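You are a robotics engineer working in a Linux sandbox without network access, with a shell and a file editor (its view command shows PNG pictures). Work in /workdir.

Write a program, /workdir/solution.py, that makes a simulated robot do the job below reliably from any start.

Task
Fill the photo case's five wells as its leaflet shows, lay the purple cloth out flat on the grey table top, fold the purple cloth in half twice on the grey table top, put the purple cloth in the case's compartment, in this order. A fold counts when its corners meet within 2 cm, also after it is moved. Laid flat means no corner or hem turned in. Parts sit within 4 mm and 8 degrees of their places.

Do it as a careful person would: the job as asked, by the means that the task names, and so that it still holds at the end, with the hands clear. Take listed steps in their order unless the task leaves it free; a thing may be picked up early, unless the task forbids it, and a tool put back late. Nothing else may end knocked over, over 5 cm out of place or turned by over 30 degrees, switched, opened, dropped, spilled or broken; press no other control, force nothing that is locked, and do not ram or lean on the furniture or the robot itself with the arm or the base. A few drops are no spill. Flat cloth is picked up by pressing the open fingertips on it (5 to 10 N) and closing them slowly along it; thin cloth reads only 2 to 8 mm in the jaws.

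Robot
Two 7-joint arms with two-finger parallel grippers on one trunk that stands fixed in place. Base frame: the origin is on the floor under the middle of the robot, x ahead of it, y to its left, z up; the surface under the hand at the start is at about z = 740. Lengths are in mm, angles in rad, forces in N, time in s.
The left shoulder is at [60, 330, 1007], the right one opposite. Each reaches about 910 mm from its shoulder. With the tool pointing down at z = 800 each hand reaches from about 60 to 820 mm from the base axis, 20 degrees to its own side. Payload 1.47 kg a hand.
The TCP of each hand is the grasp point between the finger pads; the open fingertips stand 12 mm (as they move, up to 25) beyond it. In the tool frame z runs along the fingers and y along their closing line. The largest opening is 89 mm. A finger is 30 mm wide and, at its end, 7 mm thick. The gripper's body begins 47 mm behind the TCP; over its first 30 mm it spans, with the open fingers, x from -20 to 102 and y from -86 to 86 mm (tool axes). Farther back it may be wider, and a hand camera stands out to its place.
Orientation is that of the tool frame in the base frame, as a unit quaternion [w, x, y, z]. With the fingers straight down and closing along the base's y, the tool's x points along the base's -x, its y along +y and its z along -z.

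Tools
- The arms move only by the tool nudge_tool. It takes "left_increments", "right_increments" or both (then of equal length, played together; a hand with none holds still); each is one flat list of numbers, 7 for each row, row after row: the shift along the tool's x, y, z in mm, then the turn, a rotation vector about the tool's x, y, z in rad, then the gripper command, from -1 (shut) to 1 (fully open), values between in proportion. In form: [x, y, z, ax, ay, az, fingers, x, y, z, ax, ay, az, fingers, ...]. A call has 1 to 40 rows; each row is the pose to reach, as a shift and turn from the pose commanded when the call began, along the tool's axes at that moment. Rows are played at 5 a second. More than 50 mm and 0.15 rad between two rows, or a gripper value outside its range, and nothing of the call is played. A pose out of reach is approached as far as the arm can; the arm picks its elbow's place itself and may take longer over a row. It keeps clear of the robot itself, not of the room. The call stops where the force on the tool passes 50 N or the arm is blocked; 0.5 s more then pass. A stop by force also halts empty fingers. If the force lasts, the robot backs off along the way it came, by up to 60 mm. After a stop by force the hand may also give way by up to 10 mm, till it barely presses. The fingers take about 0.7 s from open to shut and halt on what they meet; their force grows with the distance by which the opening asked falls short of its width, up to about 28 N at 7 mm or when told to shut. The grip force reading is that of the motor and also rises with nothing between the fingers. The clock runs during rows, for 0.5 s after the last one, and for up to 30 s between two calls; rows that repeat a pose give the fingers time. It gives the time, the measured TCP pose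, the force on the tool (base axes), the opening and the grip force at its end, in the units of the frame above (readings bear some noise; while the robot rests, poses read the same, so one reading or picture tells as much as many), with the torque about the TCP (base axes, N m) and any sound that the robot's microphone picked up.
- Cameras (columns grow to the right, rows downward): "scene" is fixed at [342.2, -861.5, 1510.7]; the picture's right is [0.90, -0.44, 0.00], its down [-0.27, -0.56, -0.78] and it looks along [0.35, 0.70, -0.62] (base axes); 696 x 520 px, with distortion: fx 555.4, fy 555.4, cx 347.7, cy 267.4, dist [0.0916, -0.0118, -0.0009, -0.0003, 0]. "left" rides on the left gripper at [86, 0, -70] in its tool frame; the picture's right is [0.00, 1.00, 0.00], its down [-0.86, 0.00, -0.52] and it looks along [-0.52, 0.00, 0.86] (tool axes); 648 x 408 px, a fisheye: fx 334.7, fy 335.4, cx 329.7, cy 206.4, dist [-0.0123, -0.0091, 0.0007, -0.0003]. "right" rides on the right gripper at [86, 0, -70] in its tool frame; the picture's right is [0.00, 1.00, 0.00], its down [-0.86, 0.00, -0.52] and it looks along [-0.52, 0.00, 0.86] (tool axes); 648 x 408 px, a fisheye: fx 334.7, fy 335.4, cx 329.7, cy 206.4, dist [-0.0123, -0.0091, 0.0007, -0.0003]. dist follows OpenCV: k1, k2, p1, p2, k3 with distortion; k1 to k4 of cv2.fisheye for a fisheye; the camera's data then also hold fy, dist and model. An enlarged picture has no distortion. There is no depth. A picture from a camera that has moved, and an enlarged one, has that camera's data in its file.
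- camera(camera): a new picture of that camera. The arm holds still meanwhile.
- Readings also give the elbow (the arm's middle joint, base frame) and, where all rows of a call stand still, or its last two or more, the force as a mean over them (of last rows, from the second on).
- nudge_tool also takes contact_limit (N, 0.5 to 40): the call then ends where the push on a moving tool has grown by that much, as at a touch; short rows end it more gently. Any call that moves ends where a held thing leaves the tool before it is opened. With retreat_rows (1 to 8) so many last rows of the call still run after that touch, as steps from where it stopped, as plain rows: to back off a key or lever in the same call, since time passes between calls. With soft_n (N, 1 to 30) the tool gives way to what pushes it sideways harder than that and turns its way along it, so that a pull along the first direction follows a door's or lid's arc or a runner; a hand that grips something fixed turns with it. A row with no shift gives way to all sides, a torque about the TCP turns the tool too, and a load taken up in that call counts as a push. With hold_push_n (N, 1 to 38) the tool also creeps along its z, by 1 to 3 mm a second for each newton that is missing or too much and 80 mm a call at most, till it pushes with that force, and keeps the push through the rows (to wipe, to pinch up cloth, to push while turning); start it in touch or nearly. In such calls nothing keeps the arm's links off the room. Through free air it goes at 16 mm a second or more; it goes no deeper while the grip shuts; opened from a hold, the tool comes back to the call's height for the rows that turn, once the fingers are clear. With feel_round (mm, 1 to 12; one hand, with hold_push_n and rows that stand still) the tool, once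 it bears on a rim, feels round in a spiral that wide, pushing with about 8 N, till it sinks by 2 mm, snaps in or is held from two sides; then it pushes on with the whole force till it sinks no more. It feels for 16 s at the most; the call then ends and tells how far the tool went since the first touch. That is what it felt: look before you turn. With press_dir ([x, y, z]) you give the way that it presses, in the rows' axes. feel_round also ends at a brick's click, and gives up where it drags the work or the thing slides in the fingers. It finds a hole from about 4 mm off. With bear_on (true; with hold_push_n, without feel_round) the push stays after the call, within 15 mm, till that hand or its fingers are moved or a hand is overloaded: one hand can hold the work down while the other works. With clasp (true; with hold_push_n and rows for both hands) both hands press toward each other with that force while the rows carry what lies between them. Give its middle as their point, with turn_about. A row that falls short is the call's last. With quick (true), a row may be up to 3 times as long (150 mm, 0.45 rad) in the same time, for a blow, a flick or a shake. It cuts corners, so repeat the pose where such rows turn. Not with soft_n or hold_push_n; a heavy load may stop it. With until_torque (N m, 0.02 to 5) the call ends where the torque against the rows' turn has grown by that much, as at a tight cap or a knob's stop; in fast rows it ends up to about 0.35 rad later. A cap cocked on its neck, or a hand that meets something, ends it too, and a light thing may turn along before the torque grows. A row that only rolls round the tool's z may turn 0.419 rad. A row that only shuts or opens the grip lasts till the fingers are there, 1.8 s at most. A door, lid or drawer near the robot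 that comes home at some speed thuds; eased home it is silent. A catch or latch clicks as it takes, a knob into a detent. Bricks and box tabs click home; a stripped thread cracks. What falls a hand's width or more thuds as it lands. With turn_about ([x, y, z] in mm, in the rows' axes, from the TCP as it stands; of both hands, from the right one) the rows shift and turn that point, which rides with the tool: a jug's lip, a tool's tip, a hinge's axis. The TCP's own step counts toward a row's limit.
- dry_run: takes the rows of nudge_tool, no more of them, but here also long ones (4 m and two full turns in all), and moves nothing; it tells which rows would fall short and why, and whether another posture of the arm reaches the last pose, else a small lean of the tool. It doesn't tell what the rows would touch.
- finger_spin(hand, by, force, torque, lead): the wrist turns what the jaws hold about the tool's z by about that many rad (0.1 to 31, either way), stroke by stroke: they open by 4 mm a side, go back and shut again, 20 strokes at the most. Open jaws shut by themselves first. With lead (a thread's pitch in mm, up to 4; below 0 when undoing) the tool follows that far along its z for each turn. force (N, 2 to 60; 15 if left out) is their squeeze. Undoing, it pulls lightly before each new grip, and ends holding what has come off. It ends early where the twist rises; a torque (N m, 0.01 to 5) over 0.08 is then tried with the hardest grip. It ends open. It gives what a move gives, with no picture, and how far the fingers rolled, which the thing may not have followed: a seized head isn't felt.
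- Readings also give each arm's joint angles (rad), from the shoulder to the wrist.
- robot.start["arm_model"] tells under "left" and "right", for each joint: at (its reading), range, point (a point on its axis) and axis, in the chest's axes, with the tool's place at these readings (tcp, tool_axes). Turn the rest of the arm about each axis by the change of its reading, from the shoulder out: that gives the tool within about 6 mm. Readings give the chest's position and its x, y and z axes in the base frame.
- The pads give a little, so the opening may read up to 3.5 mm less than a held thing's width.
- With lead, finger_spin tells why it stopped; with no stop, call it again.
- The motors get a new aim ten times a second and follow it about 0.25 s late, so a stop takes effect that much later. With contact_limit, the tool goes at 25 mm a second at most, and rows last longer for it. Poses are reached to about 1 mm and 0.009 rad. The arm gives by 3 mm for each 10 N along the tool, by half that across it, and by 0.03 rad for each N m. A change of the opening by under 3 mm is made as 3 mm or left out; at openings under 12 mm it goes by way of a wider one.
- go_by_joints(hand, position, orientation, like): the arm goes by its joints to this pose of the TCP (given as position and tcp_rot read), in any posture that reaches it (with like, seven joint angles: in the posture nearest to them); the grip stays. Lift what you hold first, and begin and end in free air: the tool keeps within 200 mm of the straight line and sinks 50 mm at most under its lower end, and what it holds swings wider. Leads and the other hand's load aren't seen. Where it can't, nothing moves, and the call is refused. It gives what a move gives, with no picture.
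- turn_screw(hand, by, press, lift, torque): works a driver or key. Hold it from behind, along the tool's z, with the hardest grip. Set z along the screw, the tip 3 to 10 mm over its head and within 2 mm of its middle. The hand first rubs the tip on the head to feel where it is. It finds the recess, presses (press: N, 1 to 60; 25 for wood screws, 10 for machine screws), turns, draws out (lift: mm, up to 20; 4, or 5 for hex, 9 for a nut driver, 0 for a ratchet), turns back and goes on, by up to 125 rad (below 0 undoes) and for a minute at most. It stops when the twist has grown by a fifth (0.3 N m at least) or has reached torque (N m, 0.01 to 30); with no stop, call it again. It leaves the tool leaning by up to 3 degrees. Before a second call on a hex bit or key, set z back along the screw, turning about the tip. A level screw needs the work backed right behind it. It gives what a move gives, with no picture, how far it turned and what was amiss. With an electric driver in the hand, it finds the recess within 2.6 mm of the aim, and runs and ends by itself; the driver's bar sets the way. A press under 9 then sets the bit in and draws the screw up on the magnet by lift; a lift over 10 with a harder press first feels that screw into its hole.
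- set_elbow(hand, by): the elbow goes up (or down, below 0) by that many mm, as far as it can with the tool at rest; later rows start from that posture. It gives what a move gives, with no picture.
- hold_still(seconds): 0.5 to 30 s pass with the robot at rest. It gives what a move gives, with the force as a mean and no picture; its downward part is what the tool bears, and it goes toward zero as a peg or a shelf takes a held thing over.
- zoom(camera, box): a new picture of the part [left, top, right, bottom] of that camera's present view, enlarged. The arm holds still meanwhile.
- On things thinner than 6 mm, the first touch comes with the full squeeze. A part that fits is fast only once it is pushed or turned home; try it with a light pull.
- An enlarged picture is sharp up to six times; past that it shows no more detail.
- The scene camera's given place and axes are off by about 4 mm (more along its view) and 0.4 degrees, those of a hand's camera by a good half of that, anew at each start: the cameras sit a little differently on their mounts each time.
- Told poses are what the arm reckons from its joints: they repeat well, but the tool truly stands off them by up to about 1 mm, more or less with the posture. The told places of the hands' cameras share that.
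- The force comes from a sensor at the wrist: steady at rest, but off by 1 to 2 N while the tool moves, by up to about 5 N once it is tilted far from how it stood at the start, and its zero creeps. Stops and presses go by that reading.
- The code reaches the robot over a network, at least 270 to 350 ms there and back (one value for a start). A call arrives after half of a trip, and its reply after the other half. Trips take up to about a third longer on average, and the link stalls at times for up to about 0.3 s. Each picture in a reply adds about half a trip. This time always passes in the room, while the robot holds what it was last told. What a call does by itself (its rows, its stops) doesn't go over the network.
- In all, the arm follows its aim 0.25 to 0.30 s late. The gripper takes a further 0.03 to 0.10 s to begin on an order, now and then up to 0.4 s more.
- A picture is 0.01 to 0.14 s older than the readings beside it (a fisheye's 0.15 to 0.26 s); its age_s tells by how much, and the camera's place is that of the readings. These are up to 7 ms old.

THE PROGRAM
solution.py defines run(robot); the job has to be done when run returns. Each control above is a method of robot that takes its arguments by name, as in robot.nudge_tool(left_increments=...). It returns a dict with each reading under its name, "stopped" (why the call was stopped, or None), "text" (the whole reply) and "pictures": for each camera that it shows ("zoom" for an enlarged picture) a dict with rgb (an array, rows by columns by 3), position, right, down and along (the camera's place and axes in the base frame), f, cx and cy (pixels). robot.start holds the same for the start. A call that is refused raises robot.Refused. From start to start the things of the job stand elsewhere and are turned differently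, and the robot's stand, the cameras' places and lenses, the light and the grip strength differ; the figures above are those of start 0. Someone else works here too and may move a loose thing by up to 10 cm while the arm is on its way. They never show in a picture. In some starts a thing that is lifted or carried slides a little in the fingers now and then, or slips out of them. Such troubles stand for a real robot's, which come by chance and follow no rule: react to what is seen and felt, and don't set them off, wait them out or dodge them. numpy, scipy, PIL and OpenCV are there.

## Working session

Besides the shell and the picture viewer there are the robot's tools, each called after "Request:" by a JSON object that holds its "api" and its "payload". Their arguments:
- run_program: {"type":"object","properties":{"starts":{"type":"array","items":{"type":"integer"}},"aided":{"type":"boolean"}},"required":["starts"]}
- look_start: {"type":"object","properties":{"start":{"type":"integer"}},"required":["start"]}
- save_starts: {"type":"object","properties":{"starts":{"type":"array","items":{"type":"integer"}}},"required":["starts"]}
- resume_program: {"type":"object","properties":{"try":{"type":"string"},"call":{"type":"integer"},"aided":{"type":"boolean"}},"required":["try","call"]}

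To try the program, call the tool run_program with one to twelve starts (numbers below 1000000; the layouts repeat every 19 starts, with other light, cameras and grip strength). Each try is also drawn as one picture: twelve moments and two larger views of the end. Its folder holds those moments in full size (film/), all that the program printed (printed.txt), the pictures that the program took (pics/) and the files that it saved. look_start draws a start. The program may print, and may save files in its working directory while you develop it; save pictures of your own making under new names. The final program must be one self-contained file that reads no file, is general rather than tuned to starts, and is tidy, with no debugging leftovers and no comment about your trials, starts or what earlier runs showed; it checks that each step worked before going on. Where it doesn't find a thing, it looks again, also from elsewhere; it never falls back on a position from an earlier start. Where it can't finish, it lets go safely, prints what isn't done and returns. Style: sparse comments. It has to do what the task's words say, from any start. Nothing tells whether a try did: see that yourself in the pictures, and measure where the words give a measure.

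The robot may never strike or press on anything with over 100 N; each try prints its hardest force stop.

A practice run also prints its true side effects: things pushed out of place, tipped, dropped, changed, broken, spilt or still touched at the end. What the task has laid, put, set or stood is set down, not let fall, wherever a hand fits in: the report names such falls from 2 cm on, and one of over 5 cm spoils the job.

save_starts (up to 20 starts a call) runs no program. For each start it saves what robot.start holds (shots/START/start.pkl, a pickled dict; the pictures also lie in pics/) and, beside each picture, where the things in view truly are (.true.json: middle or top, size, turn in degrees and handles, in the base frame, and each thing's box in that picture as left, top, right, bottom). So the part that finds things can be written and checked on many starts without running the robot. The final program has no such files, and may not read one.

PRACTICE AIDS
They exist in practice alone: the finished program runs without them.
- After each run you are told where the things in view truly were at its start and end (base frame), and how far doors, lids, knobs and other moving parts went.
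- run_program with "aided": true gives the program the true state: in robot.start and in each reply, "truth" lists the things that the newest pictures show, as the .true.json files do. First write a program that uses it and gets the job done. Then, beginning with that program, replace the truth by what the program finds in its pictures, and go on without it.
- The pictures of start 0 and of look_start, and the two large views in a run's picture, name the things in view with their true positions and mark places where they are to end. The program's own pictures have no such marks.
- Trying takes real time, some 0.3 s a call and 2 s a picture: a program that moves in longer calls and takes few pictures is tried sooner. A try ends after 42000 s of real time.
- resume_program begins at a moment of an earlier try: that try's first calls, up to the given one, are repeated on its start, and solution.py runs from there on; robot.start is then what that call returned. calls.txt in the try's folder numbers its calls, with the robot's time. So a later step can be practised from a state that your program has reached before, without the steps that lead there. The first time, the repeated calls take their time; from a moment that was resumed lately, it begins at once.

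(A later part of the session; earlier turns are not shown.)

```bash
cd /workdir && wc -l src/*.py
```

```text
   257 src/base.py
   425 src/cloth.py
   154 src/clothplan.py
   109 src/clothsee.py
   103 src/main.py
   232 src/motion.py
   265 src/parts.py
   165 src/partsee.py
   144 src/room.py
   214 src/roomsee.py
  2068 total
```

```bash
cd /workdir && cat src/cloth.py
```

```text
# ---------------------------------------------------------------- handling the cloth

PINCH_FORCE = 8.0
QUICK_CLOSING = [40, 32, 24, 16, 0, 0]
SLOW_CLOSING = [42, 36, 30, 24, 18, 14, 14, 10, 10, 6.5, 6.5, 3, 3, 0]  # Keeps a lower layer inside the ridge.
SINGLE_RIDGE = 3.0
SLANT = 40
SURVEY_PITCH = 26
STROKED_DIAGONAL = 498.0


def holds_cloth(hand):
    return 0.6 < hand.width < 22


def above(route, height, opening=None):
    return {hand: [(poses[0][0] + height * UP, poses[0][1], opening)] for hand, poses in route.items()}


def anywhere(centres, _):
    return excess(np.linalg.norm(centres - [480, 150], axis=-1), 150)


class Folder:
    def __init__(self, robot, room):
        self.robot, self.room, self.planner = robot, room, Planner(robot, room)
        self.chance = np.random.default_rng(0)
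        self.ahead = 0.0
        self.last_held = []

    # ---- looking

    def survey(self, z=TABLE_Z + 2, yaw=180):
        robot, room = self.robot, self.room
        for _ in range(5):
            hand, aim = robot.left if room.cloth[1] > 0 else robot.right, at(room.cloth, TABLE_Z)
            robot.rearrange({hand: (*hand.vantage(aim, 500, yaw, -SURVEY_PITCH, SURVEY_PITCH), MAX_OPENING)})
            wide = robot.look(hand)
            heap = find_heap([wide], room.table)
            if heap is None:
                room.survey()
                continue
            room.cloth = (heap.min(0) + heap.max(0)) / 2
            if norm(room.cloth - aim[:2]) < 80:
                radius = np.abs(at(heap - room.cloth, 0) @ wide.axes[:, :2]).max() + 35
                shape = Silhouette(robot.zoom(hand, at(room.cloth, TABLE_Z), radius), room.cloth, z)
                if shape.share < 0.03:
                    continue
                say("survey", shape.centre, shape.share * 100, [(t.corner.round().tolist(), round(t.flaw, 1)) for t in shape.tips], [round(length_of(e)) for e in shape.edges])
                Spy.me.cloth()
                room.check_case(wide)
                return shape
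        raise GiveUp("the cloth was not found")

    def calibrate(self, shape):
        """Learn how the left camera sits, from a second picture of the flat cloth with the hand turned round."""
        hand, first = self.robot.left, shape.view
        other = self.survey(yaw=20)
        slides = turn([0, 1, 0], -SURVEY_PITCH)[:, :2]
        shift = slides @ np.linalg.lstsq(((first.tool[1] - other.view.tool[1]) @ slides)[:2], other.centre - shape.centre, rcond=None)[0]
        say("  left mount", shift)
        if norm(shift) < 9:
            hand.mount[:3] += shift
            other.view.remount(hand.mount)
        return Silhouette(other.view, other.centre, other.z)

    # ---- moving

    def approach(self, goals, shape):
        """Bring the hands over the cloth; with a shape, True only if it still lies so."""
        robot, first = self.robot, next(iter(goals))
        for hand in goals:
            robot.untangle(hand)
        return robot.rearrange(goals) and (shape is None or shape.matches(robot.look(first), first.pos))

    def touch(self, grasp, route, shape):
        """Set the fingertips on the cloth at the route's start."""
        if self.approach({hand: path[0] for hand, path in above(route, HOVER, grasp.opening).items()}, shape):
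            self.robot.follow(above(route, -2), speed=25, settle=0, contact_limit=5)
            if all(hand.pos[2] < route[hand][0][0][2] + 18 for hand in route):
                return True
            self.release(grasp.hands, grasp.opening)
        return False

    def pinch(self, grasp, route, shape=None, closing=QUICK_CLOSING):
        """Press the open fingertips on the cloth, close them along it and try the hold."""
        robot, opening = self.robot, grasp.opening
        if self.touch(grasp, route, shape):
            openings = [opening] * 3 + closing
            while openings and not robot.play({hand: [(hand.pos, hand.rot, width) for width in openings] for hand in route},
                                              hold_push_n=PINCH_FORCE):
                openings = [width for width in openings[2:] if width < min(hand.width for hand in route) + 1.5]
            say("  pinched", [hand.width for hand in route])
            Spy.me.cloth()
            if all(map(holds_cloth, route)) and robot.follow(above(route, 18), speed=90) and all(map(holds_cloth, route)):
                return True
            robot.follow(above(route, 5), speed=25, settle=0, contact_limit=5)
            self.release(grasp.hands, opening)
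        return False

    def scoop(self, grasp, route, shape):
        """Slip the lower of the slanted fingers under the raised crease and shut the upper one on it."""
        robot, hand = self.robot, grasp.hands[0]
        position, rot, _ = route[hand][0]
        position, lead = position + (grasp.opening - 4) / 2 * upper_side(rot), at(6 * heading(grasp.ahead), 0)
        if self.approach({hand: (position + lead - HOVER * rot[:, 2], rot, grasp.opening)}, shape):
            robot.move(hand, position + lead, speed=25, settle=0, contact_limit=5)
            if hand.pos[2] < position[2] + 8:
                robot.move(hand, position, speed=25, settle=0)
                robot.grip([hand], 16, rows=4, settle=0)
                robot.grip([hand], 0, settle=2)
                say("  scooped", hand.width)
                if holds_cloth(hand):
                    return True
            self.release([hand], grasp.opening)
        return False

    def release(self, hands, opening):
        robot = self.robot
        robot.grip(hands, opening, rows=2, settle=0)
        robot.follow({hand: [(hand.pos - 25 * hand.rot[:, 2] + height * UP, None, None) for height in (0, HOVER - 25)]
                      for hand in hands}, speed=120, settle=0)
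        for hand in hands:
            self.shed(hand)

    def shed(self, hand):
        """If the cloth clings to an open finger, rub it off on the table."""
        robot = self.robot
        for force in (6, 9, 12):
            if not clings(robot.look(hand, bare=True), hand):
                return
            say("  snag", hand.side)
            robot.move(hand, rot=tool_axes(hand.yaw()), opening=14)
            robot.move(hand, at(hand.pos, TABLE_Z + 20), speed=25, contact_limit=4)
            robot.grip([hand], 75, rows=6, hold_push_n=force)
            robot.move(hand, hand.pos + 90 * UP, speed=120)

    def carry(self, route, first, last):
        arrived = self.robot.follow({hand: poses[first:last] for hand, poses in route.items()}, speed=150)
        say("  w", [hand.width for hand in route])
        Spy.me.cloth()
        return all(holds_cloth(hand) and (arrived or norm(hand.pos - poses[last - 1][0]) < 25) for hand, poses in route.items())

    def lay(self, route, first, opening):
        """Follow the route to its end on the table and let go."""
        if all(map(holds_cloth, route)) and self.carry(route, first, -1):
            self.robot.follow({hand: poses[-1:] for hand, poses in route.items()}, speed=25, contact_limit=6)
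            self.last_held = [(hand.fingertips()[:2], hand.width > SINGLE_RIDGE) for hand in route]
            self.release(list(route), opening)
        else:
            self.put_down()

    def way_down(self, hands, sheet):
        """A route that lays the cloth which those hands hold now, or None."""
        tips = [hand.fingertips() for hand in hands]
        line = bearing(tips[0] - tips[1]) if len(hands) == 2 else hands[0].yaw()
        grasps = []
        for ahead in [self.ahead] if len(hands) == 2 else line + np.arange(0, 360, 90):
            flips = [90 * round(wrap(hand.yaw() - ahead) / 90) for hand in hands]
            grasps.append((0, Grasp(ahead, 30, hands, [(tip, ahead) for tip in tips], flips)))

        def frames(grasp, end, goal):
            return sheet.carry(grasp, grasp.middle, grasp.ahead, end, goal, sheet.span - 8) + sheet.lay(grasp, end, goal)

        way = self.planner.best_way(grasps, sheet, anywhere, frames, holding=True)
        if way:
            self.room.cloth = way[1] - sheet.hang / 2 * heading(way[2])
        return way and way[3]

    def put_down(self):
        """Lay the cloth on the table with one hand, if any still holds it."""
        robot = self.robot
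        hand, idle = sorted(robot.hands, key=holds_cloth, reverse=True)
        robot.grip([idle] if holds_cloth(hand) else robot.hands, 50)
        lift = [(at(hand.pos, max(hand.pos[2], TABLE_Z + 200)), None, None)]
        robot.follow({hand: 2 * lift, idle: [(at(idle.pos, max(idle.pos[2], TABLE_Z + 200)), None, None), idle.rest()]})
        if holds_cloth(hand):
            route = self.way_down([hand], Sheet(0, 380, 0, 12))
            if route and self.carry(route, 0, -1):
                robot.follow({hand: route[hand][-1:]}, speed=25, contact_limit=6)
            elif holds_cloth(hand):
                robot.move(hand, at(hand.pos, TABLE_Z + 45), speed=25, contact_limit=4)
            self.last_held = []
            self.release([hand], 44)

    # ---- laying it flat

    def corner_spot(self, tip, side, inset, reach):
        """Where to pinch a tip across the edge before it (0) or after it (1), and the direction to close in."""
        along = tip.sides[side]
        inward = left_of(along) * (1 if side else -1)
        reach = np.clip(8 + (inset + 25) / np.tan(np.radians(tip.angle + 0.1)), reach, reach + 40)
        return tip.corner + reach * along + inset * inward, bearing(-inward)

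    def hem_doubt(self, shape, first, second):
        """Near 0 if the outline from one tip to the other looks like a whole hem."""
        length = norm(first.corner - second.corner)
        miss = max((length - CLOTH_SIDE - 8) / 10, (CLOTH_SIDE - 10 - length) / 30, 0)
        doubt = min(miss, 6) + 0.6 * (first.flaw + second.flaw) + min(shape.bulge(first, second) / 15, 4)
        again = [thick for tip in (first, second) for xy, thick in self.last_held if norm(tip.xy - xy) < 60]
        return doubt + (shape.share < 0.8) * (0.35 * len(again) + sum(again) + 1.7 * (len(again) > 1))

    NEAT = (18, 50, 50, 300, 22)  # dev

    def spread(self, shape, whim, neat):
        """Take the two tips likeliest to be the ends of a hem, pull them taut and draw the cloth over the table."""
        robot, grasps, sure = self.robot, [], set()
        inset, reach, opening, hang, end_height = self.NEAT if neat else (18, 20, 50, 300, 22)
        for first, second in permutations(shape.tips, 2):
            spots, doubt = [self.corner_spot(first, 1, inset, reach), self.corner_spot(second, 0, inset, reach)], self.hem_doubt(shape, first, second)
            if norm(spots[0][0] - spots[1][0]) > 115 and min(shape.depth(xy) for xy, _ in spots) > 6 and (doubt < 2.5 or shape.share > 0.85 or not neat):
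                ways = self.planner.grasps(bearing(spots[1][0] - spots[0][0]) - 90, opening, spots)
                sure.update(ways if doubt < 0.8 and shape.share > 0.75 else [])
                cost = 2 * doubt + whim * self.chance.random()
                grasps += [(cost, grasp) for grasp in ways]
        sheet = Sheet(CLOTH_SIDE - 2 - 2 * reach, hang, 100, end_height)

        def frames(grasp, end, goal):
            middle, span = grasp.middle - 60 * heading(grasp.ahead), grasp.span - 6
            return [grasp.start, grasp.frame(middle, grasp.ahead, 140, span),
                    *sheet.carry(grasp, middle, grasp.ahead, end, goal, span), *sheet.lay(grasp, end, goal)]

        way = self.planner.best_way(sorted(grasps, key=lambda item: item[0])[:120], sheet, anywhere, frames)
        if way is None:
            return False
        say("  neat", neat)
        grasp, end, self.ahead, route = way
        if not self.pinch(grasp, route):
            return True
        self.room.cloth = end - sheet.hang / 2 * heading(self.ahead)
        if self.carry(route, 1, -4) and grasp not in sure:
            apart = at(heading(self.ahead + 90), 0) * (470 - grasp.span) / 2
            robot.follow({hand: [(hand.pos + side * apart, None, None)] for hand, side in zip(grasp.hands, grasp.sides)},
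                         speed=20, settle=0, contact_limit=3)
            span = norm(robot.left.fingertips() - robot.right.fingertips()) - 4
            say("  span", span, [hand.width for hand in route])
            Spy.me.cloth()
            if all(map(holds_cloth, route)):
                better = self.way_down(grasp.hands, Sheet(span, hang - 65 * ramp(span - sheet.span, 40, 130), sheet.run_up, end_height))
                if better or span < sheet.span:
                    self.lay(better, 0, opening) if better else self.put_down()
                    return True
        self.lay(route, -4, opening)
        return True

    def draw_out(self, shape):
        """Take the cloth anywhere with one hand and lay it where there is room."""
        spots = lattice(shape.centre - 200, shape.centre + 200, 20).reshape(-1, 2)
        for xy in self.chance.permutation(spots[shape.depth(spots) > 25]):
            ahead = self.chance.uniform(0, 360)
            for grasp in self.planner.grasps(ahead, 44, [(xy, ahead)]):
                steered = self.planner.steer(grasp, [grasp.start, grasp.frame(xy, ahead, 300)])
                if steered:
                    if self.pinch(grasp, steered[1]):
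                        self.carry(steered[1], 1, 2)
                        self.put_down()
                    return
        raise GiveUp("the cloth cannot be reached")

    def is_flat(self, shape):
        return shape.share > 0.965 and shape.is_oblong((326, 350), (326, 350), 7, 11) and self.room.case.gap(shape.outline).min() > -3

    def flatten(self, shape, rounds=24):
        best, stale = 0.0, 0
        for _ in range(rounds):
            best, stale = (shape.share, 0) if shape.share > best + 0.04 else (best, stale + 1)
            if stale >= 4 and shape.share < 0.7 or not any(self.spread(shape, stale, neat) for neat in (True, False)):
                self.draw_out(shape)
                best = 0.0
            shape = self.survey()
            if self.is_flat(shape):
                return shape
        raise GiveUp("the cloth would not lie flat")

    def stroke(self, first, last, closings, opening, swing=0):
        """The easiest grasp and route by which one hand goes from one point on the cloth to another, or None."""
        ways = [(*steered, grasp) for closing in closings for grasp in self.planner.grasps(closing, opening, [(first, closing)])
                if (steered := self.planner.steer(grasp, [grasp.start, grasp.frame(last, closing + swing, self.room.ground(last) - TABLE_Z)]))]
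        return min(ways, key=lambda way: way[0])[:0:-1] if ways else None

    def iron(self, shape, corner, rows=8):
        """Sweep a curled corner outward and press it down."""
        robot, outward = self.robot, unit(corner - shape.centre)
        way = self.stroke(corner - 65 * outward, corner - 10 * outward, [bearing(outward)], 8)
        if way and self.touch(*way, None):
            hand = way[0].hands[0]
            robot.follow({hand: [(hand.pos + at(reach * outward, 2), None, None) for reach in (0, 55)]}, speed=50)
            robot.grip([hand], 8, rows=rows, hold_push_n=4)
            self.release([hand], 8)

    def square_up(self, shape):
        """Where the weave is askew, stroke the cloth outward along its shorter diagonal; True if that was tried."""
        short, long = sorted((shape.edges[::2, 0], shape.edges[1::2, 0]), key=length_of)
        along = unit(short[1] - short[0])
        say("  diagonals", length_of(short), length_of(long))
        ways = [(*steered, grasp) for closing in (bearing(along), bearing(along) + 90)
                for grasp in self.planner.grasps(bearing(along) - 90, 20, [(short[0] + 45 * along, closing), (short[1] - 45 * along, closing)])
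                if (steered := self.planner.steer(grasp, [grasp.start]))]
        if length_of(long) - length_of(short) < 7 or not ways:
            return False
        _, route, grasp = min(ways, key=lambda way: way[0])
        if self.touch(grasp, route, shape):
            stroke = at(along, 0) * (STROKED_DIAGONAL - length_of(short)) / 2
            self.robot.play({hand: [(hand.pos + side * share * stroke, hand.rot, 20) for share in ramp(np.arange(10), 1, 8)]
                             for hand, side in zip(grasp.hands, grasp.sides)}, hold_push_n=PINCH_FORCE)
            Spy.me.cloth()
            self.release(grasp.hands, 20)
        return True

    # ---- folding

    def turning(self, centres, ahead):
        """For each free wall's inward heading: the degrees that cloth at those places must turn on its way in."""
        way = self.room.compartment().centre - centres
        course = np.degrees(np.arctan2(way[..., 1], way[..., 0]))
        return {entry: np.abs(wrap(course - ahead)) + np.abs(wrap(entry - course))
                for entry in self.room.case.yaw + np.array([90, 180, 270])}

    def lure_strip(self, centres, goal):
        left, right = (np.linalg.norm(centres - hand.shoulder[:2], axis=-1) for hand in self.robot.hands)
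        turning = np.min([list(self.turning(centres, goal + side).values()) for side in (90, -90)], axis=(0, 1))
        return excess(right - 630, 70) + excess(340 - left, 40) + excess(turning, 120)

    def lure_packet(self, centres, goal):
        right = np.linalg.norm(centres - self.robot.right.shoulder[:2], axis=-1)
        turning = np.min(list(self.turning(centres, goal).values()), axis=0)
        nose = self.room.case.gap(centres + 88 * heading(goal))
        return excess(turning, 30) + excess(right - 600, 200) + excess(62 - nose, 8) + excess(100 - nose, 50)

    def fold(self, shape, first):
        """Lift the cloth by the middles of two opposite edges, so that its halves hang together, and lay it down."""
        edges, grasps = shape.edges, []
        for pair in zip(edges[:2], edges[2:]):
            if length_of(pair[0]) > 250:
                spots = [shape.inside_middle(edge, 22) for edge in pair]
                for ahead in bearing(spots[0] - spots[1]) + np.array([90, -90]):
                    grasps += self.planner.grasps(ahead, 46 if first else 48, [(xy, ahead) for xy in spots])
                sheet = Sheet(CLOTH_SIDE - 46 if first else norm(spots[0] - spots[1]), 150, 95, 12, SLANT)

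        def frames(grasp, end, goal):
            span = min(grasp.span, sheet.span - 2)
            return [grasp.start, grasp.frame(grasp.middle, grasp.ahead, sheet.top, span),
                    *sheet.carry(grasp, grasp.middle, grasp.ahead, end, goal, span), *sheet.lay(grasp, end, goal)]

        way = grasps and self.planner.best_way([(0, grasp) for grasp in grasps], sheet, self.lure_strip if first else self.lure_packet, frames)
        if not way:
            return False
        grasp, end, goal, route = way
        if self.pinch(grasp, route, shape, QUICK_CLOSING if first else SLOW_CLOSING):
            self.ahead, self.room.cloth = goal, end - sheet.hang / 2 * heading(goal)
            self.lay(route, 1, 32)
        return True

    def is_strip(self, shape):
        return shape.is_oblong((150, 180), (320, 358), 10, 22)

    def is_packet(self, shape):
        return shape.is_oblong((145, 184), (145, 184), 10, 22)

    # ---- putting it in the case

    def ways_in(self, grasp, centre):
        """Frames that draw the folded cloth low over a wall of the compartment, or else lift it in, with their costs."""
        room = self.room
        goal, hanging = room.compartment().centre, Sheet(0, 150, 30, 22, SLANT)
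        s = np.linspace(0.1, 1, 10)
        for entry, turning in self.turning(centre, grasp.ahead).items():
            # Dragged cloth follows like a trailer with its axle behind the middle.
            first, last = centre - 45 * heading(grasp.ahead), goal - 45 * heading(entry)
            pull = norm(last - first) / 3
            curve = BPoly(np.array([first, first + pull * heading(grasp.ahead), last - pull * heading(entry), last])[:, None], [0, 1])
            course = unit(curve(s, 1))
            track, tips = curve(s) + 45 * course, curve(s) + 116 * course
            heights = np.minimum(np.interp(np.linalg.norm(tips - tips[-1], axis=1), (0, 60, 170), (22, 58, 70)), 15 + 220 * s)
            yield (excess(turning, 45) + excess(80 - room.foam().gap(track).min(), 10),
                   [grasp.frame(xy, bearing(way), height, 0, SLANT) for xy, way, height in zip(tips, course, heights)])
            yield (5 + turning / 200, [grasp.frame(centre, grasp.ahead, 200),
                                       *hanging.carry(grasp, centre, grasp.ahead, tips[-1], entry, 0), *hanging.lay(grasp, tips[-1], entry)])

    def settle_in(self, shape):
        """Press on the folded cloth in the compartment and slide it square into the middle."""
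        goal = self.room.compartment()
        swing = np.mean([wrap(4 * (goal.yaw - facing(edge))) / 4 for edge in shape.edges])
        spot = shape.centre + 25 * unit(goal.centre - shape.centre)
        end = goal.centre + (turn(UP, swing) @ at(spot - shape.centre, 0))[:2]
        way = self.stroke(spot, end, goal.yaw + np.array([0, 45, 90, 135]), 60, swing)
        say("  settle", end - spot, swing, bool(way))
        if way and self.touch(*way, None):
            hand = way[0].hands[0]
            self.robot.play({hand: [(hand.pos + share * at(end - spot, 0), turn(UP, share * swing) @ hand.rot, 60)
                                    for share in ramp(np.arange(14), 3, 12)]}, hold_push_n=6)
            self.release([hand], 60)
        return bool(way)

    def stow(self, shape):
        room = self.room
        self.robot.rearrange({})
        room.look_for_case()
        if room.compartment().gap(shape.centre) < 0:
            return self.settle_in(shape)
        crease = min(shape.edges, key=lambda edge: abs(wrap(facing(edge) - self.ahead)))
        ways = []
        for grasp in self.planner.grasps(facing(crease), 40, [(shape.inside_middle(crease, 10), facing(crease))]):
            slant = SLANT if room.case.gap(grasp.middle + 10 * heading(grasp.ahead)) > 90 else 32
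            start = grasp.frame(grasp.middle, grasp.ahead, room.ground(grasp.middle) - TABLE_Z + 7.5, 0, slant)
            for cost, frames in self.ways_in(grasp, shape.centre):
                steered = self.planner.steer(grasp, [start] + frames)
                if steered:
                    ways.append((cost + steered[0] + 0.5 * (grasp.hands[0] is self.robot.left), grasp, steered[1]))
        if not ways:
            return False
        cost, grasp, route = min(ways, key=lambda way: way[0])
        say("  stow", cost, grasp.hands[0].side, round(grasp.ahead), [p[0].round().tolist() for p in route[grasp.hands[0]][::5]], [round(angle_between(p[1][:, 2], -UP)) for p in route[grasp.hands[0]]])
        if self.scoop(grasp, route, shape):
            room.cloth = room.compartment().centre
            self.lay(route, 1, 32)
        return True

    def is_stowed(self, shape):
        self.robot.rearrange({})
        self.room.look_for_case()
        say("  inside", self.room.compartment().gap(shape.outline).max())
        return self.room.compartment().gap(shape.outline).max() < 3 and self.is_packet(shape)
```

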